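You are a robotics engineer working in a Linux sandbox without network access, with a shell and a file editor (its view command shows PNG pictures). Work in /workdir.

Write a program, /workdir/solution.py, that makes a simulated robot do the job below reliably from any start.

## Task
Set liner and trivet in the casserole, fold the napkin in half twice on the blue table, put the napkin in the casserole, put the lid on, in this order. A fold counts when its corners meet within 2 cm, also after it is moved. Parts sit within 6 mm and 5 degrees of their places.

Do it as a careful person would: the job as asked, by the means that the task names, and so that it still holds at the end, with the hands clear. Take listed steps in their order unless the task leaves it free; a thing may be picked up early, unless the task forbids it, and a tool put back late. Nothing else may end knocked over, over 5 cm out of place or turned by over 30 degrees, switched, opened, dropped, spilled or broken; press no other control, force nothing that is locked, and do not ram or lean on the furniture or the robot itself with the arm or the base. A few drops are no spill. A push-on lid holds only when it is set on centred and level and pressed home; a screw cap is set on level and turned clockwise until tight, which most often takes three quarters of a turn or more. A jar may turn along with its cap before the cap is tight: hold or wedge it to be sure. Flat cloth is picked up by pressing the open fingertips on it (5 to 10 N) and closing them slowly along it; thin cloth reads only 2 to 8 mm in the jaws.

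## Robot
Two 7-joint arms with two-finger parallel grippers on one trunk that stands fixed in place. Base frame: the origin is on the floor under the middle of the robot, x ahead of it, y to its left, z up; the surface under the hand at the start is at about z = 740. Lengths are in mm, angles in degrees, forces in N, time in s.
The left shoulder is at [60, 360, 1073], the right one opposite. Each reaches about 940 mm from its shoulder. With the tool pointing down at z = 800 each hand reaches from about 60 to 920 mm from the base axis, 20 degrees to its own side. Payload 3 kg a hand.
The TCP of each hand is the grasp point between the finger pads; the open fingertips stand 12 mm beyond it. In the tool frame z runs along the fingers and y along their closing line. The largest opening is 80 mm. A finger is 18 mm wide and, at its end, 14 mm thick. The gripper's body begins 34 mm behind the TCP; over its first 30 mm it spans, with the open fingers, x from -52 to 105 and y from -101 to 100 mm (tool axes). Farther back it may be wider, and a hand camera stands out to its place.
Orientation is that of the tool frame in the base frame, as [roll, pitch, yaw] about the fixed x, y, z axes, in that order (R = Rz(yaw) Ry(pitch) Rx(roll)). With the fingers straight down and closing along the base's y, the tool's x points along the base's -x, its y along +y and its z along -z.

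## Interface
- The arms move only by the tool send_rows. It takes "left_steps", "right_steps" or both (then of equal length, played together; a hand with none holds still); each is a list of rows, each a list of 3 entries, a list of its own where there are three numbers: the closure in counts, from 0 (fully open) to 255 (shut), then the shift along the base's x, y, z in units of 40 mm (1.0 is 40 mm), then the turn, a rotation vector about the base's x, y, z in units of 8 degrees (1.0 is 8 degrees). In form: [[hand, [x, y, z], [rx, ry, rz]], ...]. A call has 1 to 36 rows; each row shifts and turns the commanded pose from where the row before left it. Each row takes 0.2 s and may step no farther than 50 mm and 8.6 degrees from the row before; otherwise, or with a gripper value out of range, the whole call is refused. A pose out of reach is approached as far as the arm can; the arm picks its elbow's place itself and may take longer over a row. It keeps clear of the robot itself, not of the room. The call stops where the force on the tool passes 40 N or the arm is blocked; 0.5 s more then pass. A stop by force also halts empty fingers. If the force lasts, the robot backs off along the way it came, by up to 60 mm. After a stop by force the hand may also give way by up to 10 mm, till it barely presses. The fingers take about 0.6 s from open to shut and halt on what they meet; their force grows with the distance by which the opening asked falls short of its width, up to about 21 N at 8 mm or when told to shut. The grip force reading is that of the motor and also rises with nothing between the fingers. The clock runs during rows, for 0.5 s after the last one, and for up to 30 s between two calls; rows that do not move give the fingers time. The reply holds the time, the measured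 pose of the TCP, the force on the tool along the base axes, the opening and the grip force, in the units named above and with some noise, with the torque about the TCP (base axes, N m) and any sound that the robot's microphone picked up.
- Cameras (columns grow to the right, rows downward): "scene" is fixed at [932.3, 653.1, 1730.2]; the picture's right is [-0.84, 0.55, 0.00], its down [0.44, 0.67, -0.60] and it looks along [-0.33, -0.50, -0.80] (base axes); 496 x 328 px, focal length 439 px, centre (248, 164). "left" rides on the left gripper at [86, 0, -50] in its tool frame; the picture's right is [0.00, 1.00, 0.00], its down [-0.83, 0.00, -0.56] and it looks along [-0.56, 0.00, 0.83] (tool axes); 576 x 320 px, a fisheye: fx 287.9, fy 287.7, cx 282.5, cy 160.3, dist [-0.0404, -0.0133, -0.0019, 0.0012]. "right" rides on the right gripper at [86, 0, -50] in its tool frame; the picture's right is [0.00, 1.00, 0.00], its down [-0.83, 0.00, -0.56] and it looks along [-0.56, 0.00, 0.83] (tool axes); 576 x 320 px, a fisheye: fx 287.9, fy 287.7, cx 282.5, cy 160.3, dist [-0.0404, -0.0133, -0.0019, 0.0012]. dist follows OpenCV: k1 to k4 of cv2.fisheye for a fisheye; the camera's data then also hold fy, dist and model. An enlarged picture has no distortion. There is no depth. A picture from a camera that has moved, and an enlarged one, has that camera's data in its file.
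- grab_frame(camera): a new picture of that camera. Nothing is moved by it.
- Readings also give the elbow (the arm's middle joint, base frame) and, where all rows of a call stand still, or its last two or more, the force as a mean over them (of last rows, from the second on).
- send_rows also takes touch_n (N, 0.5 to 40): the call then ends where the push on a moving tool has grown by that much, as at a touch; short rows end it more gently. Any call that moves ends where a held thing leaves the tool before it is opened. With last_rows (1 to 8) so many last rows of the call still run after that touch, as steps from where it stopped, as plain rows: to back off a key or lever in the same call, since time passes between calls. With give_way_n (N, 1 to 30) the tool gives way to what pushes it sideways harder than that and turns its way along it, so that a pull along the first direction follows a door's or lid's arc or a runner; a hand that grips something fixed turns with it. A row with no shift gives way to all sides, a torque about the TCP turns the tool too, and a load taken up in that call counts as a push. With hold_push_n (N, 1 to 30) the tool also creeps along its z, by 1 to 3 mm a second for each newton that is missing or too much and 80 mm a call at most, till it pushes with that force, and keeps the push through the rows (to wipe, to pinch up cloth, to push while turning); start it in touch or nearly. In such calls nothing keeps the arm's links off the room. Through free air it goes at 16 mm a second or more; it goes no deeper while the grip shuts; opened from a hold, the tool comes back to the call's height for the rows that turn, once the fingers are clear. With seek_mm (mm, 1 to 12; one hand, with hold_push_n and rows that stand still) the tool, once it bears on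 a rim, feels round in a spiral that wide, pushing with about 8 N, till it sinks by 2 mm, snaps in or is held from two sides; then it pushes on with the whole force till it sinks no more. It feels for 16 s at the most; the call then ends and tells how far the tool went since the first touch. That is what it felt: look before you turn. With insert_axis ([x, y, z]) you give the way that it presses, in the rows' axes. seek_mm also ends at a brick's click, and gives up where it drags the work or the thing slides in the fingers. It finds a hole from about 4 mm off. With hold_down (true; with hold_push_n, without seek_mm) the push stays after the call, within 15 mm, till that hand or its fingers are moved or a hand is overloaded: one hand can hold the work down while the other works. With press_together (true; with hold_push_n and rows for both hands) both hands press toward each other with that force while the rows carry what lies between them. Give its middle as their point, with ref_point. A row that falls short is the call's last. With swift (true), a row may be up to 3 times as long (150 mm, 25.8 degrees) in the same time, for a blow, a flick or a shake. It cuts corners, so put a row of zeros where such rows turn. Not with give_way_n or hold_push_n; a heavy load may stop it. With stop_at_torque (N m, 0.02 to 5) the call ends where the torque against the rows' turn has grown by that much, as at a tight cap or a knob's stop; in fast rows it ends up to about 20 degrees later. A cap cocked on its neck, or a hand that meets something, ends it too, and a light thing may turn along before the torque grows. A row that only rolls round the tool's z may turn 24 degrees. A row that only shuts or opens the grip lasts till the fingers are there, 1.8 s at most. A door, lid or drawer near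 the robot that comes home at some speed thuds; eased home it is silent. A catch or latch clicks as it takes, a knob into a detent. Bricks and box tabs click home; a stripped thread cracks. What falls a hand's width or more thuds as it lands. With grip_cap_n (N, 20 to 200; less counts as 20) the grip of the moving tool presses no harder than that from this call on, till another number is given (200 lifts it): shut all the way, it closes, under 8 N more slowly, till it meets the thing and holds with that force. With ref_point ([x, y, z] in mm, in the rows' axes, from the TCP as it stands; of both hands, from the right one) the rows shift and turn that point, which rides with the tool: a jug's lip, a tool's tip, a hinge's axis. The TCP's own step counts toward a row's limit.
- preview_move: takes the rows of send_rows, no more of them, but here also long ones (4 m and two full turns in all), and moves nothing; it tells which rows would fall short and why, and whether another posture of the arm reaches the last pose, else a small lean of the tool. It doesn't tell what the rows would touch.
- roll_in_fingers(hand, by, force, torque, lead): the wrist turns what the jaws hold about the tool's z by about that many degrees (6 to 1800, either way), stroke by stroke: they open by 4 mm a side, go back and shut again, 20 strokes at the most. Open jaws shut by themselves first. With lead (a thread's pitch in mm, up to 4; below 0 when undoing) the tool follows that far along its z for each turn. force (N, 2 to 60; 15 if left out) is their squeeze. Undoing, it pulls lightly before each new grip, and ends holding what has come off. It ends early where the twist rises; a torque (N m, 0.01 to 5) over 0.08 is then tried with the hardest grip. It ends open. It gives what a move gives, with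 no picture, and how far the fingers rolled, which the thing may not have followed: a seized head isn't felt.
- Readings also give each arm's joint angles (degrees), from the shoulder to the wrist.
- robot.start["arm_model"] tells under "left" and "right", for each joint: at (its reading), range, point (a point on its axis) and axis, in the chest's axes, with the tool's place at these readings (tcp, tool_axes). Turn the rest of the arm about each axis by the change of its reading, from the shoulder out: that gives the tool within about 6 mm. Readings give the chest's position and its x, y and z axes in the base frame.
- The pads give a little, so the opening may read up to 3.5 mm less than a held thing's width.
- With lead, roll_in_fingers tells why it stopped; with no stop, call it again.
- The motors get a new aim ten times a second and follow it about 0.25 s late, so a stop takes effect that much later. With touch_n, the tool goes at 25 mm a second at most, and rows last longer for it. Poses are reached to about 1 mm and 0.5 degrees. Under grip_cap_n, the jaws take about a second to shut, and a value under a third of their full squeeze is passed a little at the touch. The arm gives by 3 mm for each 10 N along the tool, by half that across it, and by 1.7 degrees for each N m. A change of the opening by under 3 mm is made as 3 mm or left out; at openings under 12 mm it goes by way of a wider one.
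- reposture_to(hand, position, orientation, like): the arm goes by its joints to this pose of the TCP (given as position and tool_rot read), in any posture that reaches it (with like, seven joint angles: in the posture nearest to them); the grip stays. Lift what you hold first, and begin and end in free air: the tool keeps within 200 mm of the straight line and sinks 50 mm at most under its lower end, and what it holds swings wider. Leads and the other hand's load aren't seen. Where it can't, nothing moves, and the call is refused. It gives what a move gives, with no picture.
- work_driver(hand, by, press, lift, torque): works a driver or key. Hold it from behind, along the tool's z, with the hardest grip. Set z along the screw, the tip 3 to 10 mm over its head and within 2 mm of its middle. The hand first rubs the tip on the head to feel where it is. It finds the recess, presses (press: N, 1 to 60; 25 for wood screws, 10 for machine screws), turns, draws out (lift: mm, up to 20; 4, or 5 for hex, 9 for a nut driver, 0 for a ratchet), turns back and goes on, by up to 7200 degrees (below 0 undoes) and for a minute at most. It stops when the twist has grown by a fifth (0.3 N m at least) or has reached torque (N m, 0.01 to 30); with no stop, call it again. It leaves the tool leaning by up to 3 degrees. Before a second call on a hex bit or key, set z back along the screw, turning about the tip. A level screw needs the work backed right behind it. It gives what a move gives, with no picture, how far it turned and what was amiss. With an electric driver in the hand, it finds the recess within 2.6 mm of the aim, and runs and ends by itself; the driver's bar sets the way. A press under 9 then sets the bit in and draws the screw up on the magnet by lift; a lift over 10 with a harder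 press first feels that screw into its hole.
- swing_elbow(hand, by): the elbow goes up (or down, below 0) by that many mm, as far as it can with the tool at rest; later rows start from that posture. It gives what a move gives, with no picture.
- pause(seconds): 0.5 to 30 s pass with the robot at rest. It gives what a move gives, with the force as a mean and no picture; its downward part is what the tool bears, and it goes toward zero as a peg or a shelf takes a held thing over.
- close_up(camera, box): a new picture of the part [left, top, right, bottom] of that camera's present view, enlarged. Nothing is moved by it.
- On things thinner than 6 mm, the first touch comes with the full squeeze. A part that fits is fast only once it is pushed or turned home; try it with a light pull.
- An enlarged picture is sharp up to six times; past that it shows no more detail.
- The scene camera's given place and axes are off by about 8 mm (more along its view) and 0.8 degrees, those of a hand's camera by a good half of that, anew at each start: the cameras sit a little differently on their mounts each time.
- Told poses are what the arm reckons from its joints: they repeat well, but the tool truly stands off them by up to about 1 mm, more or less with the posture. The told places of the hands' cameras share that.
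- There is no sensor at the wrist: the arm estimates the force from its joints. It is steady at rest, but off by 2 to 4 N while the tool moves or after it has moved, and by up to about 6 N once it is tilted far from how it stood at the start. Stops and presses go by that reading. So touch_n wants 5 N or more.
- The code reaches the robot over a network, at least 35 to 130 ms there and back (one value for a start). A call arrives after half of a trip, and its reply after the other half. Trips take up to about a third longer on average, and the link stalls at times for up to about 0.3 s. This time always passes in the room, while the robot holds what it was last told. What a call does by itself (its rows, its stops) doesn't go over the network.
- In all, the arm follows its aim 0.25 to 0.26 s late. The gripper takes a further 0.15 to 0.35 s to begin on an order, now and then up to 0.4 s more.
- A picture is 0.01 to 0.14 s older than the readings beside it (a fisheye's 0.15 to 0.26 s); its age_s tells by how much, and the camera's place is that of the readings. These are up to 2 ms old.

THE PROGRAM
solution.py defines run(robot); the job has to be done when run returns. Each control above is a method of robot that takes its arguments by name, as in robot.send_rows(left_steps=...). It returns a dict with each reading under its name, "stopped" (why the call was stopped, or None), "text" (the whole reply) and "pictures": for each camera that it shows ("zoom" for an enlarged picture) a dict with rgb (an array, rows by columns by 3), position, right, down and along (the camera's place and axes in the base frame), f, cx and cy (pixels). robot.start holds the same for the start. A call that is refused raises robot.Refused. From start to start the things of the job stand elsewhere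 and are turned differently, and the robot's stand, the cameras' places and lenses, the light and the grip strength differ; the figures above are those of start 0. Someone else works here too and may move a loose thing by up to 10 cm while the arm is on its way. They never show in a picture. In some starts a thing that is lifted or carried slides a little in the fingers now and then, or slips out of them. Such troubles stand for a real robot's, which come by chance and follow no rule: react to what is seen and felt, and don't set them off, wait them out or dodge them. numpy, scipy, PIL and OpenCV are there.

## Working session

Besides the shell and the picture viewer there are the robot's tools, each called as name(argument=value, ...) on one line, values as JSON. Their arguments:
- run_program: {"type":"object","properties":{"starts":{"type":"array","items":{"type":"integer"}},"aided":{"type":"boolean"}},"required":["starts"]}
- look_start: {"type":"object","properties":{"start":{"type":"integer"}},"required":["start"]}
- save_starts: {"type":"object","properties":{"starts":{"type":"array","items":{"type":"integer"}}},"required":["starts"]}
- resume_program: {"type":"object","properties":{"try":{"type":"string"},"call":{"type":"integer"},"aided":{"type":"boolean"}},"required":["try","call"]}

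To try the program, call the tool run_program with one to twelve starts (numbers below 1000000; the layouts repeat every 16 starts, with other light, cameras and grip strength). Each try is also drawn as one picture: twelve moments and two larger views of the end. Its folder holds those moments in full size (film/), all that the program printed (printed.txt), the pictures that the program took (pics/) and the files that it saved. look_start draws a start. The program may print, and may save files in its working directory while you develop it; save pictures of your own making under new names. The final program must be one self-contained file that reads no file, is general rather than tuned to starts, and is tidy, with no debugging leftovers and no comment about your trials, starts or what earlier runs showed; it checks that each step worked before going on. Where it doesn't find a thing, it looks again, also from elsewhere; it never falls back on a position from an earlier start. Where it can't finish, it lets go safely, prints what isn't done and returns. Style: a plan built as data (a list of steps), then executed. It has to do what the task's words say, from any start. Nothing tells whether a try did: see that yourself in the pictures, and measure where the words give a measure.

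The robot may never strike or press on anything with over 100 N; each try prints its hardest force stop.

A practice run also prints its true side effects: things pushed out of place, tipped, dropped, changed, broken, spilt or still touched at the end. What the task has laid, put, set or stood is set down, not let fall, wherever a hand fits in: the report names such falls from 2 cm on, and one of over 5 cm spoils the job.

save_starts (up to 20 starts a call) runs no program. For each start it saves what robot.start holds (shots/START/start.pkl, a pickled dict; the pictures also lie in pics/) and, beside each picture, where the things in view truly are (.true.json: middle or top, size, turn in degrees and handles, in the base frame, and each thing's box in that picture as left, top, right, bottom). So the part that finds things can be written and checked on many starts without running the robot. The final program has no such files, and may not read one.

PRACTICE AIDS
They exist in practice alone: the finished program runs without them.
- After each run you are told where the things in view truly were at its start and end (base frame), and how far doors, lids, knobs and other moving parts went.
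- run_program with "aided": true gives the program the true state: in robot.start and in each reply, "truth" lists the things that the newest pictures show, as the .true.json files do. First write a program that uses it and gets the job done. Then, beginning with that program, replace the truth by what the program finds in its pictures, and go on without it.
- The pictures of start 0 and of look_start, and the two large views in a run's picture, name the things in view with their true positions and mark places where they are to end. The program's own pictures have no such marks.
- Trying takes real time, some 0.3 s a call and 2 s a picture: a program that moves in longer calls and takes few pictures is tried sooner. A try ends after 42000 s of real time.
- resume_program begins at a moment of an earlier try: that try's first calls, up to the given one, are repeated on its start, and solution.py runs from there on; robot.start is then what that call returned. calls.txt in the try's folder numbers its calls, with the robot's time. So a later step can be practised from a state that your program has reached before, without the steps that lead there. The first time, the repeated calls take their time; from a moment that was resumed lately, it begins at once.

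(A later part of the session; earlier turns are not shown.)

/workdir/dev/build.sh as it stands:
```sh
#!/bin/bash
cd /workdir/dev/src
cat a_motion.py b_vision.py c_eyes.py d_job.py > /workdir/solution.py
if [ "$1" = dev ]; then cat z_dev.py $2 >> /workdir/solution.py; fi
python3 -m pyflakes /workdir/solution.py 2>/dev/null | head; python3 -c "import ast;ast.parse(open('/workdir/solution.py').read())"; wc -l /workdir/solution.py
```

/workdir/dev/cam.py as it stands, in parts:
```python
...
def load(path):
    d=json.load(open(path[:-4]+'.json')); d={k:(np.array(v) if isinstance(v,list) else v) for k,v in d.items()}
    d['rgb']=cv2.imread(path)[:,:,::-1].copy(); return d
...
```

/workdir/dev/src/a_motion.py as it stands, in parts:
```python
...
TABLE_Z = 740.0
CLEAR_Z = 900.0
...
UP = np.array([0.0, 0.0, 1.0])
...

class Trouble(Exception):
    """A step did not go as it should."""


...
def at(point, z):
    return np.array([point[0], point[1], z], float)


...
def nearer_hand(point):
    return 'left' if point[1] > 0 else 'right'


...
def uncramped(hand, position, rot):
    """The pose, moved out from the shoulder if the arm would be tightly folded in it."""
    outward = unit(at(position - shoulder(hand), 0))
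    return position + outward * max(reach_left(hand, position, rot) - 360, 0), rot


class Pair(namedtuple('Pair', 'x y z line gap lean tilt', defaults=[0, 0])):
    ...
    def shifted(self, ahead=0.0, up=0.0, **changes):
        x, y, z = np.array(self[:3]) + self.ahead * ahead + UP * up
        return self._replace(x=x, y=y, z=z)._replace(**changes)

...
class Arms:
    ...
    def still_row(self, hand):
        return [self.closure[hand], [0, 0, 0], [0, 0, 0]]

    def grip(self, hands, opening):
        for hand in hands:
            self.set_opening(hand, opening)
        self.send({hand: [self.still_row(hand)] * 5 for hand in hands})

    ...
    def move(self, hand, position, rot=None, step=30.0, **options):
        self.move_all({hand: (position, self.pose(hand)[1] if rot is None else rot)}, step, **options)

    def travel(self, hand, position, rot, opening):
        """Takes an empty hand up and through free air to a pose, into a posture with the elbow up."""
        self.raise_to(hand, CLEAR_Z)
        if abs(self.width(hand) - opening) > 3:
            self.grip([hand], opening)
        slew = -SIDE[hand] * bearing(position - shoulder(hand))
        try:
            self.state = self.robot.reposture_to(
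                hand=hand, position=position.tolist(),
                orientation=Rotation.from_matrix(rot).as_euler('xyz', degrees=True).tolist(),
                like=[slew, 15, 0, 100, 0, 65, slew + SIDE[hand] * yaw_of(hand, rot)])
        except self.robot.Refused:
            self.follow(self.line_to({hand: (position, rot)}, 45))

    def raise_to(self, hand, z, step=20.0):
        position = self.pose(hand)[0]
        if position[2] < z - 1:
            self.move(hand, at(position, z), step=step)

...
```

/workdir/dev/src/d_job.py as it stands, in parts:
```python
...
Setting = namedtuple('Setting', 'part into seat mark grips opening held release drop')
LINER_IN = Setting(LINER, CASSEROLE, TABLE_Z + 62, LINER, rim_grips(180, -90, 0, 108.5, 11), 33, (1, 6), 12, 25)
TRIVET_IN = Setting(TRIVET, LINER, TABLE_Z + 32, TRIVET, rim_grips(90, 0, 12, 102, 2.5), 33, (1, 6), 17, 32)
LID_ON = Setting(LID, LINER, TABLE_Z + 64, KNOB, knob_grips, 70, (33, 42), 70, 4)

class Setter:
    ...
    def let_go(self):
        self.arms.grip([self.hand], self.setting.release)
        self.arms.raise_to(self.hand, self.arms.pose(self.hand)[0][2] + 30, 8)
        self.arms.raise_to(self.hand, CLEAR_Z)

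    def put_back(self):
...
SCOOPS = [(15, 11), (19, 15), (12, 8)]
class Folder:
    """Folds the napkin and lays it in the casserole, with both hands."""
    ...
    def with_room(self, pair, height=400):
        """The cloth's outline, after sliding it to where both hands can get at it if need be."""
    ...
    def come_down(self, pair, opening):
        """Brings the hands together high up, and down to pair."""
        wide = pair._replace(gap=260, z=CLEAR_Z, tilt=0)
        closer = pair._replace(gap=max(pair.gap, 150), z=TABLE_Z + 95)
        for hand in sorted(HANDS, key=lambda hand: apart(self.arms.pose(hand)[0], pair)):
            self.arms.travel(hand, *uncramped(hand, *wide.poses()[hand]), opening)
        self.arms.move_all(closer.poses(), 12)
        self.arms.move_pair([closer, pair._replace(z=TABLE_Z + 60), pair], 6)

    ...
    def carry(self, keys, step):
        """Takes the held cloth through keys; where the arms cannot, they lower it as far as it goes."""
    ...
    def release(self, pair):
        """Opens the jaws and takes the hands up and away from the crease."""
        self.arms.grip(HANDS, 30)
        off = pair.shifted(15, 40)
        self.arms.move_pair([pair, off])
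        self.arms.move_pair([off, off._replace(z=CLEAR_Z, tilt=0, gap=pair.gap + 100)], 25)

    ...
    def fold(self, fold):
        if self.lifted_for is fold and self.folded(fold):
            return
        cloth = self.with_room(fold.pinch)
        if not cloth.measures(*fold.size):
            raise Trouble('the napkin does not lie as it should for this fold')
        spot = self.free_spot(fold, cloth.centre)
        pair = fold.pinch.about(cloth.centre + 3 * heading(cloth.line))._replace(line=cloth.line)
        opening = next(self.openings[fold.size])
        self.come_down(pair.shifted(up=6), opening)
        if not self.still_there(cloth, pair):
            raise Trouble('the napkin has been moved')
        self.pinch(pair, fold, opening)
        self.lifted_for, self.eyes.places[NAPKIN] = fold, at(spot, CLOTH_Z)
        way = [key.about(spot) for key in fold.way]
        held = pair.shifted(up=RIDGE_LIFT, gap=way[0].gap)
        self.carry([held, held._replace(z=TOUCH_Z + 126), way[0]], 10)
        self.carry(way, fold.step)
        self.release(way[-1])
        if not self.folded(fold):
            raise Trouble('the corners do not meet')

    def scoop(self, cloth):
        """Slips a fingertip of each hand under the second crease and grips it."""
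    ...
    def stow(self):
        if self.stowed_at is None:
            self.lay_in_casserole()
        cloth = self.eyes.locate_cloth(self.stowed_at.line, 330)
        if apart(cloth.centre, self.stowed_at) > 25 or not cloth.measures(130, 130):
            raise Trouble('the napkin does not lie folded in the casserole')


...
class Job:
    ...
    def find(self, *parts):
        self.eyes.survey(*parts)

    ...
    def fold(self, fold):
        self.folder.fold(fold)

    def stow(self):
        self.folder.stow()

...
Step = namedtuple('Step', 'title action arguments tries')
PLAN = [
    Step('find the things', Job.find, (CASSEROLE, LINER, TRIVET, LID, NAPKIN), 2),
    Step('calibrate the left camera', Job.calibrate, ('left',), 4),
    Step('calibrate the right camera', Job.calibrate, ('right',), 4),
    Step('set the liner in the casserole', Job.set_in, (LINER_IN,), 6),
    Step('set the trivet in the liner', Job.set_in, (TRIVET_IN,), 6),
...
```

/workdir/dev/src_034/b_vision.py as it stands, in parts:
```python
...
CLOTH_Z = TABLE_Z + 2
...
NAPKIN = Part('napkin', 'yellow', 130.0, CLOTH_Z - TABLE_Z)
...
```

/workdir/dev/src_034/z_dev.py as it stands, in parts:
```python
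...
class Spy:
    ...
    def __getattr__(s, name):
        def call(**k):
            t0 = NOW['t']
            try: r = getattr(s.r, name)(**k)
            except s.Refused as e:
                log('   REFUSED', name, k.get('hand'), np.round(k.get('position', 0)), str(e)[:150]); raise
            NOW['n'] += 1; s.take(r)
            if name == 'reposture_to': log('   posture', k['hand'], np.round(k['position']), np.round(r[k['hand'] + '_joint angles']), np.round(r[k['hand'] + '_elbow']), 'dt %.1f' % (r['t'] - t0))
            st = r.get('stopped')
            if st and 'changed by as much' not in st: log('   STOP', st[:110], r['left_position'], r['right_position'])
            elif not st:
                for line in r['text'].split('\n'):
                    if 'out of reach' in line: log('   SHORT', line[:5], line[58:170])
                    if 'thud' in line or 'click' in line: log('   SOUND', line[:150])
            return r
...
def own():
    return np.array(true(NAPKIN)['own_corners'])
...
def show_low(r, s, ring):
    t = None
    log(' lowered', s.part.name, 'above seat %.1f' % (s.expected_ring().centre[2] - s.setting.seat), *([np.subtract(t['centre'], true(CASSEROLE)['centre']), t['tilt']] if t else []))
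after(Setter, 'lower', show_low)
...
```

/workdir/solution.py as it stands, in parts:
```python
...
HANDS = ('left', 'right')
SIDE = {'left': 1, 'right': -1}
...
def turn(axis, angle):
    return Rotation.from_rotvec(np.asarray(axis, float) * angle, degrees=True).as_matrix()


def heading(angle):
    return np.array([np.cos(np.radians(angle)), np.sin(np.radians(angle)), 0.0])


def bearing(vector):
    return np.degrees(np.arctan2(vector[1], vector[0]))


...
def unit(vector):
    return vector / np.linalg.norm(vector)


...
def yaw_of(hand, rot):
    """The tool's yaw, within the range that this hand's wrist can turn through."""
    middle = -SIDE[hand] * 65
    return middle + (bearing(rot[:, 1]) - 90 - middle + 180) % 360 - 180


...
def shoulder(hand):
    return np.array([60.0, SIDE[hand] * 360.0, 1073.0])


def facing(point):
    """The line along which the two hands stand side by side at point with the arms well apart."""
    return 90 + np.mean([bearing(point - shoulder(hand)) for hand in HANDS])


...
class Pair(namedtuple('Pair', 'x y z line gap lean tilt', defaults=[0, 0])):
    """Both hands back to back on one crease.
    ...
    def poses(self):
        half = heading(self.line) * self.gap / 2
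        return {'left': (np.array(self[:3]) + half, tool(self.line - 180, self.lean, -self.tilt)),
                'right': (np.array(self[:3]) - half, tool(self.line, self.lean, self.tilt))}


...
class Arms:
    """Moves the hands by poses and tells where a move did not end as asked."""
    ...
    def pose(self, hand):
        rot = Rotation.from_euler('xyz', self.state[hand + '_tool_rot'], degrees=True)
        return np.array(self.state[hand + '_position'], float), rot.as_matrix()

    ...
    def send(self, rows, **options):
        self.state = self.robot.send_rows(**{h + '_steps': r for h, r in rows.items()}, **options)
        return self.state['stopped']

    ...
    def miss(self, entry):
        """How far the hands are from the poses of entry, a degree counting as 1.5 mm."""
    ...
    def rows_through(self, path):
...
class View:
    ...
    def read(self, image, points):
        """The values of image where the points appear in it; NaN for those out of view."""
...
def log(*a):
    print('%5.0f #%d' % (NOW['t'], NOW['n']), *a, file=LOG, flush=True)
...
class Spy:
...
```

```bash
cd /workdir/dev; python3 fs.py 035; c(){ sed 's/^ *[0-9]* #\([0-9]*\) */\1 /; s/\. / /g; s/\.\]/]/g; s/\[ */[/g; s/(1 is at the shoulder)//; s/; the commanded pose is.* \[\(.*\)\] \[/ [\1] [/' | tr -s ' ' | cut -c1-150; }; for s in 106 109 110; do echo == $s; awk '/== put the napkin/{p=1} /== put the lid/{p=0} p' ../runs/035_start$s/log.txt | c | head -24; done
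```

```text
100: e-63,-57 l4,2 [111,112,8] w[2.5,2.5] d[19,17,19,20] r[2.5,2.5] 125x128 S22[[1,7],[-9,20],[0,4]] | sc[2.8,3.2] r[2.8,3.2] 120x129 S19[[4,0],[-8,15],[-6,13]]
101: e-62,-56 l-1,-3 [109,110,9] w[2.5,3.9] d[20,22,21,21] r[2.5,3.8] 126x127 S8[[3,1],[-2,7],[-1,0]] | sc[2.5,3.6] r[2.4,3.4] 124x124 S5[[1,1],[-1,5],[0,0]]
102: e-61,-58 l1,-2 [109,110,12] w[2,2.8] d[21,19,21,19] r[2,2.8] 127x129 S11[[4,5],[-1,10],[-1,0]] | sc[2,3.5] r[2,3.5] 126x126 S9[[4,2],[0,5],[-1,-3]]
103: e-60,-55 l-1,-3 [108,110,14] w[2,2.7] d[20,20,22,18] r[2,2.7] 123x126 S13[[2,6],[-4,12],[-1,1]] | sc[3.4,3.6] r[3.4,3.6] 119x120 S38[[-5,31],[-9,37],[1,1]]
104: e-60,-56 l-1,0 [110,110,10] w[4.2,2.8] d[20,18,21,19] r[4.2,2.5] 128x128 S12[[0,6],[-6,10],[-2,0]] | sc[2.5,3.9] r[2.2,3.9] 126x124 S16[[4,2],[0,3],[5,9]]
105: e-59,-56 l0,-1 [110,110,10] w[4.5,3.8] d[20,21,21,21] r[4.5,3.8] 128x127 S8[[1,3],[-4,6],[-2,0]] | sc[2.5,4] r[2.5,4] 126x124 S5[[2,2],[-1,2],[-1,0]]
106: e-59,-56 l0,-1 [107,110,14] w[4.5,2.7] d[20,21,20,21] r[4.5,2.7] 127x129 S13[[4,8],[-3,12],[-3,0]] | sc[2.4,4.2] !! !! !! !! !! !! !!
107: e-60,-57 l0,-2 [108,110,11] w[2.5,2.9] d[21,21,21,20] r[2.5,2.9] 127x129 S12[[4,3],[-3,11],[-2,0]] | sc[2.5,3.2] r[2.5,2.9] 127x126 S11[[6,4],[0,9],[0,1]]
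108: e-61,-58 l1,-1 [118,114,14] w[2.6,1.9] d[8,12,21,20] !! e-67,-53 l-7,-10 [113,114,12] w[5.1,1.9] d[6,20,18,29] !! e-69,-46 l-7,-15 [101,118,10] w[2.6,9.6] d[21,19,25,17] !! e-68,-48 l-7,-14 [98,118,12] w[2.6,2.9] d[23,18,30,18] !! e-66,-50 l-2,-12 [110,120,11] w[2.6,1.9] d[14,12,13,13] !! e-68,-53 l-7,-9 [99,105,12] w[2.6,2.9] d[25,28,29,30] r[2.6,2.9] !! 125x125 S34[[34,7],[12,8],[0,0]] | sc[2.6,2.6] r[2.6,2.6] 125x125 S33[[25,11],[8,26],[-1,1]]
109: e-61,-56 l0,-2 [110,112,8] w[2.1,2.4] d[19,21,20,21] !! e-65,-58 l-1,-2 [109,108,10] w[2.1,2.8] d[19,20,21,23] r[2.1,2.8] 127x129 S13[[8,1],[1,12],[-2,1]] !! | sc[2.1,2.8] r[2.1,2.4] 126x126 S13[[1,2],[-1,12],[0,0]]
110: e-60,-56 l-2,-2 [110,110,8] w[2.6,2.9] d[19,21,20,21] r[2.6,2.7] 128x128 S37[[2,4],[-4,36],[-2,0]] !! !! !! !! !! !! !!
111: e-60,-54 l-1,-1 [108,110,11] w[4,2.5] d[20,20,21,21] r[4,2.5] 127x128 S10[[5,3],[-2,10],[-2,2]] | sc[2.2,3.6] r[2.2,3.6] 124x125 S11[[3,3],[-4,11],[0,1]]
== 106
193 == put the napkin in the casserole
194 posture left [320 480 1080] [-24 -51 -0 160 -0 70 -25] [-115 281 1337] dt 3.2
195 posture right [568 -190 1048] [33 12 -10 104 -14 86 -33] [191 -291 1364] dt 2.8
197 rim liner [-0.6 -1.6] su 1.02
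198 posture right [340 -400 1080] [-8 -52 -0 160 -0 71 -8] [-134 -333 1334] dt 3.0
199 posture left [587 44 958] [47 30 -13 93 -13 78 -40] [229 206 1306] dt 3.1
201 cloth [577 98] line 98.5 129x130 box [-64 65 -65 64] own [[-61,-66],[-58,-58],[-64,-54],[-64,-65]] S 13 top 21.0
203 posture left [515 220 900] [26 4 -10 144 16 30 -79] [158 327 1383] dt 2.3
205 posture right [553 -37 900] [56 21 -24 120 25 40 -84] [192 -227 1341] dt 2.9
210 scoop [2.4 4.2]
212 SHORT left row 26 (row 26: the arm would meet the other arm; short by 10.0 mm and 1.0 degrees)
213 SHORT left row 1 (row 1: the arm would meet the other arm; short by 5.0 mm and 1.0 degrees)
214 SHORT left row 1 (row 1: the arm would meet the other arm; short by 5.0 mm and 1.0 degrees)
215 SHORT left row 1 (row 1: the arm would meet the other arm; short by 5.0 mm and 1.0 degrees)
216 SHORT left row 1 (row 1: the arm would meet the other arm; short by 5.0 mm and 0.0 degrees)
217 SHORT left row 1 (row 1: the arm would meet the other arm; short by 5.0 mm and 0.0 degrees)
218 SHORT left row 1 (row 1: the arm would meet the other arm; short by 5.0 mm and 0.0 degrees)
219 SHORT left row 1 (row 1: the arm would meet the other arm; short by 5.0 mm and 0.0 degrees)
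220 SHORT left row 1 (row 1: the arm would meet the other arm; short by 5.0 mm and 1.0 degrees)
221 SHORT left row 1 (row 1: the arm would meet the other arm; short by 4.0 mm and 0.0 degrees)
224 !! trouble
226 posture left [320 480 1080] [-24 -51 -0 160 -0 70 -24] [-115 281 1337] dt 4.5
229 posture right [568 -190 1048] [34 12 -11 104 -14 86 -33] [190 -290 1364] dt 2.0
231 rim liner [-0.9 -1.4] su 1.02
== 109
233 == put the napkin in the casserole
234 posture left [320 480 1080] [-24 -50 -1 160 -0 70 -25] [-115 282 1338] dt 2.5
235 posture right [568 -63 1048] [51 25 -20 87 -5 93 -29] [211 -219 1326] dt 3.1
237 rim liner [-0.5 1.4] su 0.99
238 posture right [340 -400 1080] [-8 -52 -0 161 -0 71 -8] [-134 -334 1334] dt 3.4
239 posture left [521 169 958] [28 10 2 123 -22 68 -38] [177 296 1371] dt 3.3
241 cloth [511 223] line 98.0 128x131 box [-65 62 -64 64] own [[-63,-66],[-55,-65],[-62,-54],[-65,-64]] S 13 top 17.0
243 posture left [505 343 900] [8 0 -7 148 16 32 -94] [143 359 1389] dt 2.1
245 posture right [486 88 900] [64 24 -19 115 22 39 -68] [172 -192 1330] dt 2.9
247 STOP stopped in row 13 (left hand): the arm was blocked (forearm on the other arm) [461.4, 266.4, 768.1] [474.7, 166.7, 768.4]
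248 STOP stopped in row 1 (left hand): the arm was blocked (arm near the other arm) [461.3, 266.3, 768.3] [474.7, 166.9, 768.9]
249 STOP stopped in row 1 (left hand): the arm was blocked (arm near the other arm) [461.3, 266.3, 768.2] [474.7, 166.9, 768.9]
250 STOP stopped in row 1 (left hand): the arm was blocked (arm near the other arm) [461.3, 266.3, 768.3] [474.7, 166.9, 768.9]
251 STOP stopped in row 1 (left hand): the arm was blocked (arm near the other arm) [461.3, 266.3, 768.3] [474.7, 166.9, 768.9]
252 STOP stopped in row 1 (left hand): the arm was blocked (arm near the other arm) [461.3, 266.4, 768.3] [474.7, 166.9, 768.8]
253 STOP stopped in row 1 (left hand): the arm was blocked (arm near the other arm) [461.3, 266.4, 768.3] [474.6, 166.9, 768.9]
254 STOP stopped in row 1 (left hand): the arm was blocked (arm near the other arm) [461.3, 266.4, 768.4] [474.6, 166.9, 768.9]
255 STOP stopped in row 1 (left hand): the arm was blocked (arm near the other arm) [461.3, 266.4, 768.4] [474.5, 166.8, 768.9]
256 STOP stopped in row 1 (left hand): the arm was blocked (arm near the other arm) [461.2, 266.4, 768.4] [474.5, 166.8, 768.9]
257 !! trouble
259 posture left [320 480 1080] [-24 -50 -0 160 -0 70 -25] [-114 282 1338] dt 4.2
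261 posture right [567 -63 1048] [51 25 -21 87 -4 93 -29] [210 -219 1326] dt 2.5
263 rim liner [-0.5 1.3] su 0.97
264 posture right [340 -400 1080] [-8 -51 -0 160 -0 71 -8] [-133 -334 1336] dt 3.3
== 110
190 == put the napkin in the casserole
191 posture left [320 480 1080] [-24 -50 -1 160 -0 70 -24] [-115 284 1338] dt 2.3
192 posture right [591 4 1048] [51 39 -20 65 0 102 -28] [245 -177 1270] dt 3.4
194 rim liner [-0.7 0.2] su 1.01
195 posture right [340 -400 1080] [-8 -51 -0 160 -0 71 -8] [-133 -334 1335] dt 3.6
196 posture left [535 220 958] [22 8 2 125 -25 65 -42] [175 311 1375] dt 3.2
198 cloth [525 272] line 101.0 130x130 box [-65 64 -64 63] own [[-63,-65],[-61,-61],[-67,-28],[-65,-64]] S 37 top 21.0
200 posture left [502 395 900] [3 0 -9 148 16 32 -98] [142 368 1389] dt 2.1
202 posture right [508 136 900] [60 31 -14 103 20 44 -67] [195 -170 1302] dt 3.1
204 STOP stopped in row 1 (left hand): the arm was blocked (arm near the other arm) [467.7, 338.0, 835.2] [497.5, 190.4, 835.5]
205 STOP stopped in row 1 (left hand): the arm was blocked (arm near the other arm) [467.7, 338.0, 835.2] [497.5, 190.5, 835.5]
206 STOP stopped in row 2 (left hand): the arm was blocked (arm near the other arm) [467.7, 338.0, 835.2] [497.7, 190.3, 835.6]
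207 STOP stopped in row 1 (left hand): the arm was blocked (arm near the other arm) [467.7, 338.0, 835.2] [497.6, 190.4, 835.7]
208 STOP stopped in row 1 (left hand): the arm was blocked (arm near the other arm) [467.7, 338.0, 835.1] [497.6, 190.5, 835.7]
209 STOP stopped in row 1 (left hand): the arm was blocked (arm near the other arm) [467.7, 338.0, 835.1] [497.7, 190.4, 835.6]
210 STOP stopped in row 1 (left hand): the arm was blocked (arm near the other arm) [467.7, 337.9, 835.2] [497.5, 190.5, 835.6]
211 STOP stopped in row 1 (left hand): the arm was blocked (arm near the other arm) [467.7, 338.0, 835.1] [497.7, 190.4, 835.6]
212 STOP stopped in row 1 (left hand): the arm was blocked (arm near the other arm) [467.8, 338.0, 835.0] [498.0, 190.1, 835.5]
213 STOP stopped in row 1 (left hand): the arm was blocked (arm near the other arm) [467.7, 337.9, 835.0] [497.8, 190.2, 835.5]
214 SHORT left row 1 (row 1: the arm would meet the other arm; short by 6.0 mm and 0.0 degrees)
215 !! trouble
217 posture left [320 480 1080] [-24 -51 -0 160 -0 70 -25] [-115 281 1337] dt 2.4
219 posture right [591 5 1048] [49 38 -18 65 -1 102 -27] [248 -181 1271] dt 2.4
221 rim liner [-0.5 -0 ] su 1.02
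```

```bash
cd /workdir/dev; cat > src/x_elbow.py <<'E'

def fk(model, q):
    R, t = np.eye(3), np.zeros(3); pts = []
    for a, a0, p, ax in zip(q, model['at'], model['point'], model['axis']):
        pts.append(R @ p + t)
        S = turn(unit(np.array(ax)), a - a0); t = t + R @ (p - S @ p); R = R @ S
    c = np.array([0, 0, 1073.0])
    return R @ model['tcp'] + t + c, R @ np.array(model['tool_axes']).T, np.array(pts) + c
def ik(model, hand, position, rot, out):
    slew = -SIDE[hand] * bearing(position - shoulder(hand))
    q0 = np.array([slew, 15, 0, 100, 0, 65, slew + SIDE[hand] * yaw_of(hand, rot)])
    n = heading(bearing(position - 207 * rot[:, 2] - shoulder(hand)) + 90 * SIDE[hand])
    def f(q):
        p, r, pts = fk(model, q)
        return np.r_[p - position, 200 * Rotation.from_matrix(r @ rot.T).as_rotvec(), (pts[3] - shoulder(hand)) @ n - out, 0.02 * (q - q0)]
    return least_squares(f, q0).x
def run(robot):
    robot = Spy(robot); arms = Arms(robot); M = robot.start['arm_model']
    def st():
        s = arms.state
        return [np.round(s[h + '_joint angles']).astype(int).tolist() for h in HANDS], [np.round(s[h + '_elbow']).astype(int).tolist() for h in HANDS]
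    def go(keys):
        path = []
        for a, b in zip(keys, keys[1:]):
            ch = np.subtract(b, a); n = int(max(1, np.abs(ch[:3]).max() / 10, abs(ch[3]) / 2.5, abs(ch[4]) / 12))
            path += [Pair(*(np.array(a) + ch * s)).poses() for s in np.linspace(0, 1, n + 1)[1:]]
        path = path[:36]
        stop = arms.send(arms.rows_through(path))
        d = arms.pose('left')[0] - arms.pose('right')[0]
        return arms.miss(path[-1]) < 4.5, round(bearing(d)), round(np.linalg.norm(d)), (stop or '')[32:75]
    for P in [(480, 265), (480, 130), (550, 110)]:
        P = np.array([*P, 815.0])
        for outs in [(0, 0), (120, 0), (0, 120), (120, 120), (-80, 0)]:
            for end in (30, 165):
                pair = Pair(*P, facing(P), 100, 8, 10); wide = pair._replace(gap=280, z=920, tilt=0)
                try:
                    for hand, out in zip(HANDS, outs):
                        pos, rot = wide.poses()[hand]; q = ik(M[hand], hand, pos, rot, out)
                        arms.state = robot.reposture_to(hand=hand, position=pos.tolist(), orientation=Rotation.from_matrix(rot).as_euler('xyz', degrees=True).tolist(), like=q.tolist())
                except robot.Refused:
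                    pass
                e0 = st()[1]
                a = go([wide, pair._replace(gap=150), pair])
                b = go([pair, pair._replace(line=end)]) if a[0] else ''
                log('RES', P[:2], 'facing %.0f' % pair.line, outs, end, a, b, e0, *st())
                d = arms.pose('left')[0] - arms.pose('right')[0]
                now = pair._replace(line=bearing(d), gap=np.linalg.norm(d))
                go([now, now._replace(gap=280, z=920, line=(now.line + pair.line) / 2), wide])
E
./build.sh dev x_elbow.py; cd /workdir; python3 - <<'E'
import pickle,numpy as np,os
os.chdir('/tmp')
exec(open('/workdir/solution.py').read())
s=pickle.load(open('/workdir/shots/0/start.pkl','rb'))
for h in HANDS:
    m=s['arm_model'][h]
    p,r,pts=fk(m,m['at']); print(p,r,pts[3],s[h+'_elbow'])
    for out in (0,120,-80):
        pos,rot=Pair(480,265,920,110,280,8).poses()[h]
        q=ik(m,h,pos,rot,out); print(out,q,fk(m,q)[0]-pos,fk(m,q)[2][3])
E
```

```text
1296 /workdir/solution.py
[ 527.2  181.1 1086.5] [[-1.  0.  0.]
 [ 0.  1.  0.]
 [-0.  0. -1.]] [  89.9  344.2 1397.8] [90.0, 343.9, 1398.1]
0 [ -7.  -14.5  -0.1 161.   14.6  32.5 -89.3] [0. 0. 0.] [  60.7  360.1 1399.6]
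120 [ 45.1 -25.2 -59.5 160.4 -24.6  34.4 -61.5] [-0.  0.  0.] [  41.9  478.6 1376.7]
-80 [ -50.2  -19.7   46.5  159.3   36.9   38.4 -105.1] [-0. -0.  0.] [  72.1  280.9 1389.6]
[ 494.3 -161.4 1051. ] [[-1.  0. -0.]
 [ 0.  1.  0.]
 [ 0.  0. -1.]] [  78.4 -345.1 1398.7] [78.2, -345.1, 1398.9]
0 [ 43.7  30.7   1.7  99.1   8.7  47.2 -70.6] [-0.  0.  0.] [ 226.  -197.9 1302.8]
120 [  3.2  43.2  50.   97.8 -31.5  52.  -46.8] [ 0. -0. -0.] [ 311.  -282.6 1267. ]
-80 [ 74.2  35.9 -34.2  97.6  33.9  52.9 -85.1] [-0.  0. -0.] [ 170.  -140.9 1288.7]
```

run_program(starts=[14], aided=true)

```text
start 14: the program ran to its end; ended at 572 s after 146 calls; force stops 0; side effects: none; picture: runs/036_start14/film.png
truly, at the start (base frame, mm): casserole middle [563.0, -42.0, 768.0], turned -86.0 degrees; steel liner middle [593.0, -367.0, 767.0], turned 60.0 degrees; steel trivet middle [511.0, 587.0, 750.0], turned 79.0 degrees; napkin middle [545.0, 233.0, 741.0], its own corners [[408.0, 352.0, 741.0], [431.0, 94.0, 742.0], [682.0, 113.0, 743.0], [666.0, 371.0, 742.0]], 100% lying open; blue table top [750.0, 100.0, 740.0], turned -90.0 degrees; casserole top [563.0, -42.0, 756.0], turned -86.0 degrees; casserole lid middle [882.0, 107.0, 763.0], turned -92.0 degrees
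truly, at the end (base frame, mm): casserole middle [557.0, -40.0, 768.0], turned -79.0 degrees; steel liner middle [593.0, -367.0, 767.0], turned 60.0 degrees; steel trivet middle [511.0, 587.0, 750.0], turned 79.0 degrees; napkin middle [545.0, 233.0, 741.0], its own corners [[408.0, 352.0, 741.0], [433.0, 95.0, 743.0], [680.0, 113.0, 743.0], [666.0, 371.0, 742.0]], 99% lying open; blue table top [750.0, 100.0, 740.0], turned -90.0 degrees; casserole top [557.0, -40.0, 756.0], turned -79.0 degrees; casserole lid middle [882.0, 107.0, 763.0], turned -92.0 degrees
```

```bash
cd /workdir/runs; d=$(ls -d 036*); grep -E "RES|REFUSED" $d/log.txt | sed 's/^ *[0-9]* #[0-9]* *RES//; s/, /,/g; s/the arm was blocked//g' | cut -c1-260
```

```text
 [480. 265.] facing 112 (0,0) 30 (np.False_,111,118,'he arm was blocked (arm near the other arm)')  [[56,363,1400],[231,-199,1300]] [[-11,11,14,162,-2,-5,-64],[51,45,1,96,2,27,-62]] [[200,365,1368],[236,-141,1240]]
 [480. 265.] facing 112 (0,0) 165 (np.False_,112,119,'he arm was blocked (arm near the other arm)')  [[56,359,1400],[233,-202,1300]] [[-12,11,15,162,-3,-5,-64],[51,45,1,95,3,27,-63]] [[200,367,1368],[235,-140,1239]]
 [480. 265.] facing 112 (120,0) 30 (np.True_,112,102,'') (np.False_,55,99,'he arm was blocked (arm near the other arm)') [[38,473,1379],[233,-201,1300]] [[123,-28,-128,147,-37,16,-98],[76,45,-20,97,7,33,0]] [[220,488,1327],[157,-96,1240]]
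 [480. 265.] facing 112 (120,0) 165 (np.True_,111,101,'') (np.False_,113,101,'') [[39,471,1379],[229,-198,1300]] [[163,-12,-163,161,-19,-4,-50],[33,49,21,93,-24,30,-49]] [[201,377,1367],[284,-177,1225]]
 [480. 265.] facing 112 (0,120) 30 (np.True_,112,101,'') (np.False_,38,100,'he arm was blocked (arm near the other arm)') [[57,360,1400],[311,-279,1265]] [[-72,51,67,139,-63,38,-100],[44,47,19,90,-37,46,44]] [[213,589,1248],[247,-143,1230]]
 [480. 265.] facing 112 (0,120) 165 (np.True_,112,101,'') (np.False_,127,101,'e arm was blocked (arm near the other arm);') [[57,359,1400],[311,-279,1266]] [[15,11,0,162,30,-6,-68],[19,58,40,87,-43,39,-54]] [[195,322,1368],[327,-212,1189]]
 [480. 265.] facing 112 (120,120) 30 (np.True_,111,102,'') (np.False_,111,102,'') [[40,469,1380],[311,-278,1266]] [[163,-11,-162,161,-18,-4,-51],[23,53,35,92,-44,35,-32]] [[200,377,1367],[312,-204,1210]]
 [480. 265.] facing 112 (120,120) 165 (np.True_,112,101,'') (np.False_,113,101,'') [[38,477,1377],[310,-278,1267]] [[163,-11,-163,161,-21,-3,-49],[21,54,37,91,-45,36,-37]] [[201,378,1367],[318,-208,1204]]
 [480. 265.] facing 112 (-80,0) 30 (np.False_,112,124,'he arm was blocked (arm near the other arm)')  [[66,290,1392],[231,-199,1300]] [[-12,11,15,162,-1,-5,-64],[50,44,2,96,2,27,-63]] [[199,367,1368],[237,-143,1241]]
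 [480. 265.] facing 112 (-80,0) 165 (np.False_,112,121,'he arm was blocked (arm near the other arm)')  [[66,289,1392],[234,-202,1300]] [[-14,11,18,162,-2,-5,-64],[51,44,1,96,2,27,-62]] [[201,370,1367],[235,-141,1240]]
 [480. 130.] facing 100 (0,0) 30 (np.True_,100,101,'') (np.True_,30,101,'') [[88,355,1398],[186,-269,1360]] [[-43,43,58,134,-49,30,-99],[86,36,-32,119,12,28,18]] [[287,478,1276],[123,-122,1288]]
 [480. 130.] facing 100 (0,0) 165 (np.True_,100,99,'') (np.True_,165,99,'') [[88,353,1398],[185,-268,1360]] [[89,21,-49,152,17,11,9],[-1,56,51,100,-43,43,-100]] [[126,199,1349],[354,-302,1204]]
 [480. 130.] facing 100 (120,0) 30 (np.True_,100,101,'') (np.True_,30,101,'') [[112,484,1371],[186,-268,1360]] [[-44,42,58,134,-49,30,-100],[86,36,-32,119,12,28,18]] [[286,479,1277],[121,-122,1288]]
 [480. 130.] facing 100 (120,0) 165 (np.True_,100,100,'') (np.True_,165,99,'') [[111,482,1372],[185,-268,1360]] [[24,13,4,150,-47,17,56],[-2,58,52,100,-45,44,-99]] [[195,295,1363],[356,-307,1200]]
 [480. 130.] facing 100 (0,120) 30 (np.True_,100,101,'') (np.True_,30,101,'') [[88,355,1398],[256,-362,1335]] [[-44,43,58,134,-49,30,-99],[32,33,20,116,-42,36,54]] [[287,480,1275],[244,-209,1296]]
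 [480. 130.] facing 100 (0,120) 165 (np.True_,100,100,'') (np.True_,166,99,'') [[88,354,1398],[255,-362,1335]] [[98,26,-54,151,35,14,-3],[-4,59,54,100,-47,45,-98]] [[102,171,1336],[360,-312,1193]]
 [480. 130.] facing 100 (120,120) 30 (np.True_,100,99,'') (np.True_,30,101,'') [[111,484,1371],[257,-365,1334]] [[-44,43,58,134,-49,30,-99],[32,33,20,116,-42,36,54]] [[286,480,1276],[244,-209,1297]]
 [480. 130.] facing 100 (120,120) 165 (np.True_,100,100,'') (np.True_,165,100,'') [[109,478,1373],[255,-362,1335]] [[20,13,7,149,-48,18,57],[-4,59,54,99,-47,45,-98]] [[197,298,1363],[360,-313,1192]]
 [480. 130.] facing 100 (-80,0) 30 (np.True_,100,101,'') (np.True_,30,99,'') [[70,265,1385],[186,-268,1360]] [[131,-50,-117,133,-59,36,-94],[85,36,-32,118,12,28,18]] [[291,512,1248],[123,-122,1288]]
 [480. 130.] facing 100 (-80,0) 165 (np.True_,100,100,'') (np.True_,165,101,'') [[71,265,1385],[186,-267,1360]] [[145,-28,-120,146,-75,36,73],[-1,56,51,100,-43,42,-100]] [[252,407,1333],[354,-303,1204]]
 [550. 110.] facing 98 (0,0) 30 (np.True_,99,101,'') (np.True_,30,99,'') [[152,341,1386],[219,-265,1342]] [[-39,53,58,119,-52,40,-100],[76,39,-30,112,12,29,12]] [[321,479,1228],[162,-123,1273]]
 [550. 110.] facing 98 (0,0) 165 (np.True_,99,100,'') (np.True_,164,101,'') [[153,344,1386],[219,-266,1342]] [[64,23,-32,140,-1,16,20],[-12,79,71,86,-67,63,-99]] [[182,209,1335],[385,-348,1105]]
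 [550. 110.] facing 98 (120,0) 30 (np.True_,99,101,'') (np.True_,30,100,'') [[176,460,1362],[219,-265,1342]] [[-39,54,59,119,-53,40,-100],[76,39,-30,112,12,30,12]] [[321,483,1225],[161,-123,1274]]
 [550. 110.] facing 98 (120,0) 165 (np.True_,99,101,'') (np.True_,164,99,'') [[175,461,1361],[219,-265,1342]] [[2,22,24,136,-52,25,53],[-10,74,65,87,-60,58,-101]] [[247,319,1338],[381,-338,1128]]
 [550. 110.] facing 98 (0,120) 30 (np.True_,99,100,'') (np.True_,30,100,'') [[152,343,1386],[280,-366,1314]] [[-39,54,59,118,-52,41,-100],[29,36,18,110,-40,36,45]] [[322,481,1226],[267,-218,1282]]
 [550. 110.] facing 98 (0,120) 165 (np.True_,99,100,'') (np.True_,165,100,'') [[153,344,1386],[279,-365,1315]] [[69,24,-36,140,6,15,14],[-12,79,71,87,-67,63,-98]] [[173,199,1333],[385,-349,1106]]
 [550. 110.] facing 98 (120,120) 30 (np.True_,99,100,'') (np.True_,30,99,'') [[175,461,1362],[279,-365,1315]] [[-39,54,59,119,-53,40,-99],[29,36,18,110,-40,36,45]] [[322,482,1226],[266,-216,1282]]
 [550. 110.] facing 98 (120,120) 165 (np.True_,99,100,'') (np.True_,164,100,'') [[176,463,1361],[279,-365,1315]] [[2,22,24,136,-52,25,54],[-9,72,64,87,-59,57,-101]] [[246,321,1338],[380,-336,1135]]
 [550. 110.] facing 98 (-80,0) 30 (np.True_,99,100,'') (np.True_,30,100,'') [[138,272,1377],[219,-266,1342]] [[-39,53,59,119,-52,40,-100],[76,39,-30,112,12,29,12]] [[321,481,1227],[161,-123,1274]]
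 [550. 110.] facing 98 (-80,0) 165 (np.True_,99,101,'') (np.True_,165,99,'') [[139,272,1378],[219,-265,1342]] [[67,24,-34,140,3,16,17],[-12,81,72,86,-69,64,-98]] [[177,201,1333],[385,-350,1099]]
```

```bash
cd /workdir/dev; c(){ sed 's/^ *[0-9]* #\([0-9]*\) */\1 /; s/\. / /g; s/\.\]/]/g; s/\[ */[/g; s/(1 is at the shoulder)//; s/; the commanded pose is.* \[\(.*\)\] \[/ [\1] [/' | tr -s ' ' | cut -c1-150; }; echo 104; awk '/== put the lid/{p=1} p' ../runs/035_start104/log.txt | grep -v posture | c; echo 107;  awk '/== set the liner/{p=1} /== set the trivet/{p=0} p' ../runs/035_start107/log.txt | grep -v posture | c; echo 108;  awk '/== fold the napkin in half again/{p=1} /== put the nap/{p=0} p' ../runs/035_start108/log.txt | grep -E "STOP|SHORT|release" | c | head -5; echo 106;  awk '/== put the nap/{p=1} p' ../runs/035_start106/log.txt | grep -E "cloth|rim|slid|STOP" | c | head -8
```

```text
104
212 == put the lid on
215 rim liner [-0.1 0.9] su 1.01
219 rim lid [0.2 0.1] su 1.02
224 rim lid close [-1.5 0.9] su 0.61
226 picked lid left 38.1 [821.4 41.4 776.7] yaw -203
235 held lid off guess [-0.5 -1.1 2.9] tilt 0.7 su 0.65 err [0.5 -1.6 3 ] true tilt 0
244 !! trouble
249 seated lid False su 0.14 [1.7 -3.5] [330 286 -5] 0
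252 rim liner [-0.3 0.5] su 1.02
256 rim lid [0.3 0.3] su 1.02
261 rim lid close [-1.4 1.4] su 0.62
263 picked lid left 38.1 [824.3 41.4 776.9] yaw -203
272 held lid off guess [-0.3 -0.1 1.8] tilt 0.9 su 0.62 err [-0.1 -0.4 1.7] true tilt 0
275 lowered lid above seat 1.8
283 seated lid True su 1.02 [-0 0.8] [0 2 49] 0
284 end
107
43 == set the liner in the casserole
46 rim casserole [0.5 0.7] su 1.02
49 rim liner [0.8 1.2] su 0.96
54 rim liner close [1.8 1.5] su 0.39
56 picked liner right 3.2 [480.7 -510 782.5] yaw 90
65 held liner off guess [1.9 -1.5 -1.6] tilt 0.4 su 0.67 err [0.6 0.1 -1 ] true tilt 0
68 lowered liner above seat 16.6
69 STOP stopped in row 1 (right hand): the force on the tool passed its limit at 40 N (the readings are from after the [618.2, -30.3, 1104.8] [398.7, 
76 seated liner False su 0.07 [3.5 -3.9] [-44 39 95] 57
76 !! trouble
79 seated liner False su 0.14 [4.5 2.1] [-139 200 0] 0
82 rim casserole [-0.2 0.6] su 0.98
85 rim liner None su 0.00
88 survey liner [0 -3]
91 rim liner [-0 0.5] su 0.84
96 rim liner close None su 0.24
97 !! trouble
102 seated liner False su 0.14 [3.7 2.3] [-139 200 0] 0
105 rim casserole [0.2 0.5] su 0.97
109 rim liner [-0.1 0.5] su 0.86
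114 rim liner close None su 0.25
116 picked liner left 2.2 [287.1 23.6 782.9] yaw -90
125 held liner off guess [0 3.6 0.3] tilt 0.3 su 0.67 err [-0.5 0.3 0.2] true tilt 0
128 lowered liner above seat 17.9
136 seated liner True su 0.94 [1.5 0.6] [1 0 7] 0
108
191 STOP stopped in row 7 (left hand): the arm was blocked (arm near the other arm) [454.6, 297.7, 803.4] [529.6, 226.3, 803.2]
267 STOP stopped in row 10 (left hand): the arm was blocked (arm near the other arm) [448.4, 317.1, 843.4] [544.1, 195.1, 842.5]
304 release [2.6 2.9]
307 SHORT left row 6 (row 6: joint 5, 6 at its end ; short by 10.0 mm and 2.0 degrees)
308 SHORT left row 1 (row 1: joint 5, 6 at its end ; short by 9.0 mm and 2.0 degrees)
106
197 rim liner [-0.6 -1.6] su 1.02
201 cloth [577 98] line 98.5 129x130 box [-64 65 -65 64] own [[-61,-66],[-58,-58],[-64,-54],[-64,-65]] S 13 top 21.0
231 rim liner [-0.9 -1.4] su 1.02
235 cloth none
244 cloth [602 -261] line 73.5 142x87 box [-61 68 -38 40] own [[-56,-5],[-56,-1],[-61,6],[-60,-5]] S 12 top 51.0
247 STOP stopped in row 2 (right hand): the force on the tool passed its limit at 50 N (the readings are from after the [624.2, 329.8, 1106.9] [617.5,
252 rim liner [-0.8 -1.5] su 1.02
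255 cloth [603 -257] line 73.1 134x82 box [-63 66 -36 40] own [[-60,-4],[-59,0],[-65,6],[-63,-5]] S 11 top 48.0
```

```bash
cd /workdir/runs; grep -B3 -A8 "passed its limit" 035_start107/log.txt | cut -c1-220; sed -n '66,74p' 035_start107/calls.txt | cut -c1-400; for s in 031_start14 033_start10; do grep -B2 -A3 "passed its limit" $s/log.txt | cut -c1-220; done
```

```text
   81 #63    posture left [ 618.  -31. 1105.] [ 15.  34.  21.  67.   8.  91. -61.] [ 284.  268. 1292.] dt 3.7
   82 #65  held liner off guess [ 1.9 -1.5 -1.6] tilt 0.4 su 0.67 err [ 0.6  0.1 -1. ] true tilt 0
   89 #68  lowered liner above seat 16.6
   90 #69    STOP stopped in row 1 (right hand): the force on the tool passed its limit at 40 N (the readings are from after the [618.2, -30.3, 1104.8] [398.7, -186.0, 808.3]
   96 #72    posture left [ 320.  480. 1080.] [-24. -50.  -1. 160.  -1.  71. -24.] [-115.  285. 1338.] dt 3.3
  100 #74    posture right [ 535. -141. 1048.] [ 34.  11.  -5. 105. -12.  87. -28.] [ 182. -285. 1367.] dt 2.3
  101 #76  seated liner False su 0.07 [ 3.5 -3.9] [-44.  39.  95.] 57
  101 #76 !! trouble
  102 #77    posture right [ 535. -141. 1048.] [ 34.  11.  -5. 106. -12.  87. -27.] [ 181. -286. 1367.] dt 0.9
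  103 #79  seated liner False su 0.14 [4.5 2.1] [-139.  200.    0.] 0
  104 #80    posture right [ 535. -141. 1042.] [ 34.  12.  -5. 106. -12.  86. -27.] [ 182. -285. 1366.] dt 0.9
  105 #82  rim casserole  [-0.2  0.6] su 0.98
66 83.3 s send_rows
67 85.9 s send_rows
68 88.7 s send_rows
69 89.5 s send_rows
70 90.9 s send_rows
71 92.3 s send_rows
72 95.6 s reposture_to
73 97.8 s send_rows
74 100.1 s reposture_to
  128 #92  held liner off guess [ 0.3 -0.9 -1.2] tilt 0.5 su 0.67 err [-0.4 -0.6 -0.4] true tilt 0
  135 #95  lowered liner above seat 15.5
  136 #96    STOP stopped in row 1 (right hand): the force on the tool passed its limit at 40 N (the readings are from after the [672.9, 114.8, 1105.2] [453.8, -41.5, 808.1]
  142 #99    posture left [ 320.  480. 1080.] [-24. -50.  -0. 160.  -0.  70. -24.] [-114.  282. 1338.] dt 3.3
  147 #101    posture right [ 590.    5. 1048.] [ 51.  39. -20.  65.   0. 102. -28.] [ 245. -177. 1271.] dt 2.8
  148 #103  seated liner True su 0.97 [0.1 0.6] [1. 0. 7.] 0
  149 #108  held liner off guess [-0.   0.6  0.7] tilt 0.4 su 0.67 err [0.1 0.1 0.5] true tilt 0
  156 #111  lowered liner above seat 17.7
  157 #112    STOP stopped in row 2 (right hand): the force on the tool passed its limit at 40 N (the readings are from after the [622.4, -60.2, 1107.8] [432.7, -237.8, 808.6]
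  163 #115    posture left [ 320.  480. 1080.] [-24. -50.  -1. 160.  -0.  70. -24.] [-115.  283. 1338.] dt 3.4
  168 #117    posture right [ 569. -188. 1048.] [ 34.  12. -11. 104. -13.  86. -33.] [ 191. -289. 1364.] dt 2.3
  169 #119  seated liner True su 0.98 [ 2.  -0.5] [ 2. -1.  7.] 0
```

```bash
cd /workdir/dev; cat > /tmp/ed.py <<'E'
def sub(f, a, b):
    s = open(f).read(); assert s.count(a) == 1, (f, a, s.count(a)); open(f, 'w').write(s.replace(a, b))
A, C, D, Z = 'src/a_motion.py', 'src/c_eyes.py', 'src/d_job.py', 'src/z_dev.py'
sub(A, "        self.send({hand: [self.still_row(hand)] * 5 for hand in hands})", "        return self.send({hand: [self.still_row(hand)] * 5 for hand in hands})")
sub(A, '''    def travel(self, hand, position, rot, opening):
        """Takes an empty hand up and through free air to a pose, into a posture with the elbow up."""''',
'''    def travel(self, hand, position, rot, opening, swivel=0):
        """Takes an empty hand up and through free air to a pose, with the elbow up and swung out by swivel."""''')
sub(A, '''        try:
            self.state = self.robot.reposture_to(''', '''        like = np.array([slew, 15, 0, 100, 0, 65, slew + SIDE[hand] * yaw_of(hand, rot)]) + swivel * ELBOW_OUT
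        try:
            self.state = self.robot.reposture_to(''')
sub(A, '''                hand=hand, position=position.tolist(),
                orientation=Rotation.from_matrix(rot).as_euler('xyz', degrees=True).tolist(),
                like=[slew, 15, 0, 100, 0, 65, slew + SIDE[hand] * yaw_of(hand, rot)])''', '''                hand=hand, position=position.tolist(), like=like.tolist(),
                orientation=Rotation.from_matrix(rot).as_euler('xyz', degrees=True).tolist())''')
sub(A, '''

class Trouble''', '''
# How the joints change as the upper arm swings the elbow outward while the tool stays.
ELBOW_OUT = np.array([-0.9, 0.5, 1.0, 0.0, -0.7, 0.0, 0.5])


class Trouble''')
sub(D, "            self.arms.travel(hand, *uncramped(hand, *wide.poses()[hand]), opening)\n",
       "            reaches_across = hand != nearer_hand(pair)\n            self.arms.travel(hand, *uncramped(hand, *wide.poses()[hand]), opening, 50 * reaches_across)\n")
sub(D, '''        self.arms.grip([self.hand], self.setting.release)
        self.arms.raise_to(self.hand, self.arms.pose(self.hand)[0][2] + 30, 8)
        self.arms.raise_to(self.hand, CLEAR_Z)
''', '''        """Eases off what the fingers have touched, opens them and lifts the hand."""
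        arms, hand = self.arms, self.hand
        eased = arms.pose(hand)[0] + UP
        for _ in range(3):
            arms.move(hand, eased, step=4)
            if not arms.grip([hand], self.setting.release):
                break
        arms.raise_to(hand, eased[2] + 30, 8)
        arms.raise_to(hand, CLEAR_Z)
''')
sub(D, "108.5, 11)", "108.5, 10)")
sub(D, "(33, 42), 70, 4)", "(33, 42), 70, 7)")
sub(D, "cloth.centre + 3 * heading(cloth.line))._replace(line=cloth.line)", "cloth.centre + 3 * heading(cloth.line))._replace(line=cloth.line)")
sub(Z, "log('   STOP', st[:110], r['left_position'], r['right_position'])", "log('   STOP', st[:st.find(';')][:95], *[np.round(r[h + k]).astype(int).tolist() for k in ('_position', '_contact_force' if 'force' in st else '_joint angles') for h in HANDS])")
sub(Z, "log('   SHORT', line[:5], line[58:170])", "log('   SHORT', line[:5], line[58:170], *[np.round(r[h + k]).astype(int).tolist() for k in ('_position', '_joint angles') for h in HANDS])")
sub(Z, "log(' lowered', s.part.name,", "log(' lowered', s.part.name, s.arms.state[s.hand + '_contact_force'],")
E
python3 /tmp/ed.py; grep -n "Pair(0, 0" src/d_job.py
cat > src/y_lay.py <<'E'

SECOND_FOLD = SECOND_FOLD._replace(openings=(40, 43, 46))
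def hang(f, tag):
    f.arms.robot.grab_frame(camera='right')
    l, r = f.arms.pose('left')[0], f.arms.pose('right')[0]; m = (l + r) / 2; line = bearing(l - r)
    C = own() - m
    log(' hang', tag, 'z %.0f' % (m[2] - 752), 'v', (C @ heading(line + 90)).round().astype(int).tolist(), 'h', (own()[:, 2] - 740).astype(int).tolist(), 'u', (C @ heading(line)).round().astype(int).tolist())
def key(f): return int(abs(f.arms.robot.start['left_position'][0] * 10 + f.arms.robot.start['right_position'][1] * 10))
def split(keys, n):
    out = [keys[0]]
    for a, b in zip(keys, keys[1:]):
        out += [Pair(*(np.array(a) + np.subtract(b, a) * s)) for s in np.linspace(0, 1, n + 1)[1:]]
    return out
_carry_ = Folder.carry
TRACE = [False]
def carry_(f, keys, step):
    if not TRACE[0]: return _carry_(f, keys, step)
    if step < 8: keys = split(keys[:2], 4) + keys[2:]
    for a, b in zip(keys, keys[1:]):
        _carry_(f, [a, b], step); hang(f, '')
Folder.carry = carry_
def fold2(job):
    TRACE[0] = True
    try: job.folder.fold(SECOND_FOLD)
    finally: TRACE[0] = False
WAYS = [[(-68, 124, 0), (23, 34, 15), (48, 24, 15)],
        [(-80, 134, 0), (-48, 114, 6), (-15, 84, 12), (23, 34, 15), (48, 24, 15)],
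        [(-80, 134, 15), (23, 34, 15), (48, 24, 15)]]
N = [0]
def relay(job):
    f = job.folder
    if N[0] == 0: N[0] = 3 + key(f) % 3; N.append(N[0])
    k = N[0] % 3; N[0] += 1
    cloth = f.with_room(SECOND_FOLD.then, 300)
    if N[0] == N[1] + 1: N.append(cloth.centre)
    f.scoops = cycle(SCOOPS[:1] if not getattr(f, 'bad', 0) else SCOOPS[1:]); f.bad = 1
    pair = f.scoop(cloth); f.bad = 0
    log(' variant', k)
    middle = Pair(*N[2][:2], 752, 100, pair.gap, pair.lean)
    way = [middle.shifted(v, h, tilt=t) for v, h, t in WAYS[k]]
    hanging = pair.shifted(-70, tilt=0, z=910)
    f.carry([pair, pair.shifted(-10, 20), hanging._replace(z=TABLE_Z + 145), hanging, way[0]._replace(z=910)], 10)
    hang(f, 'top')
    f.carry([way[0]._replace(z=910), *way], 7)
    f.release(way[-1])
    f.eyes.places[NAPKIN] = at(middle, CLOTH_Z)
def stow_(job):
    TRACE[0] = False
    job.folder.scoops = cycle(SCOOPS); job.stow()
PLAN[6] = PLAN[6]._replace(action=fold2, arguments=())
PLAN[7:] = [Step('relay', relay, (), 3)] * 6 + [PLAN[7]._replace(action=stow_)]
E
./build.sh dev y_lay.py
```

```text
206:FIRST_PINCH = Pair(0, 0, TOUCH_Z, 90, 170)
207:SECOND_PINCH = Pair(0, 0, TOUCH_Z, 135, 100, 8)
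208:FIRST_END = Pair(0, 0, TOUCH_Z + 5, 45, 166).shifted(45)
209:SECOND_END = Pair(0, 0, TOUCH_Z + 12, 100, 98, 8, 22).shifted(45)
1309 /workdir/solution.py
```

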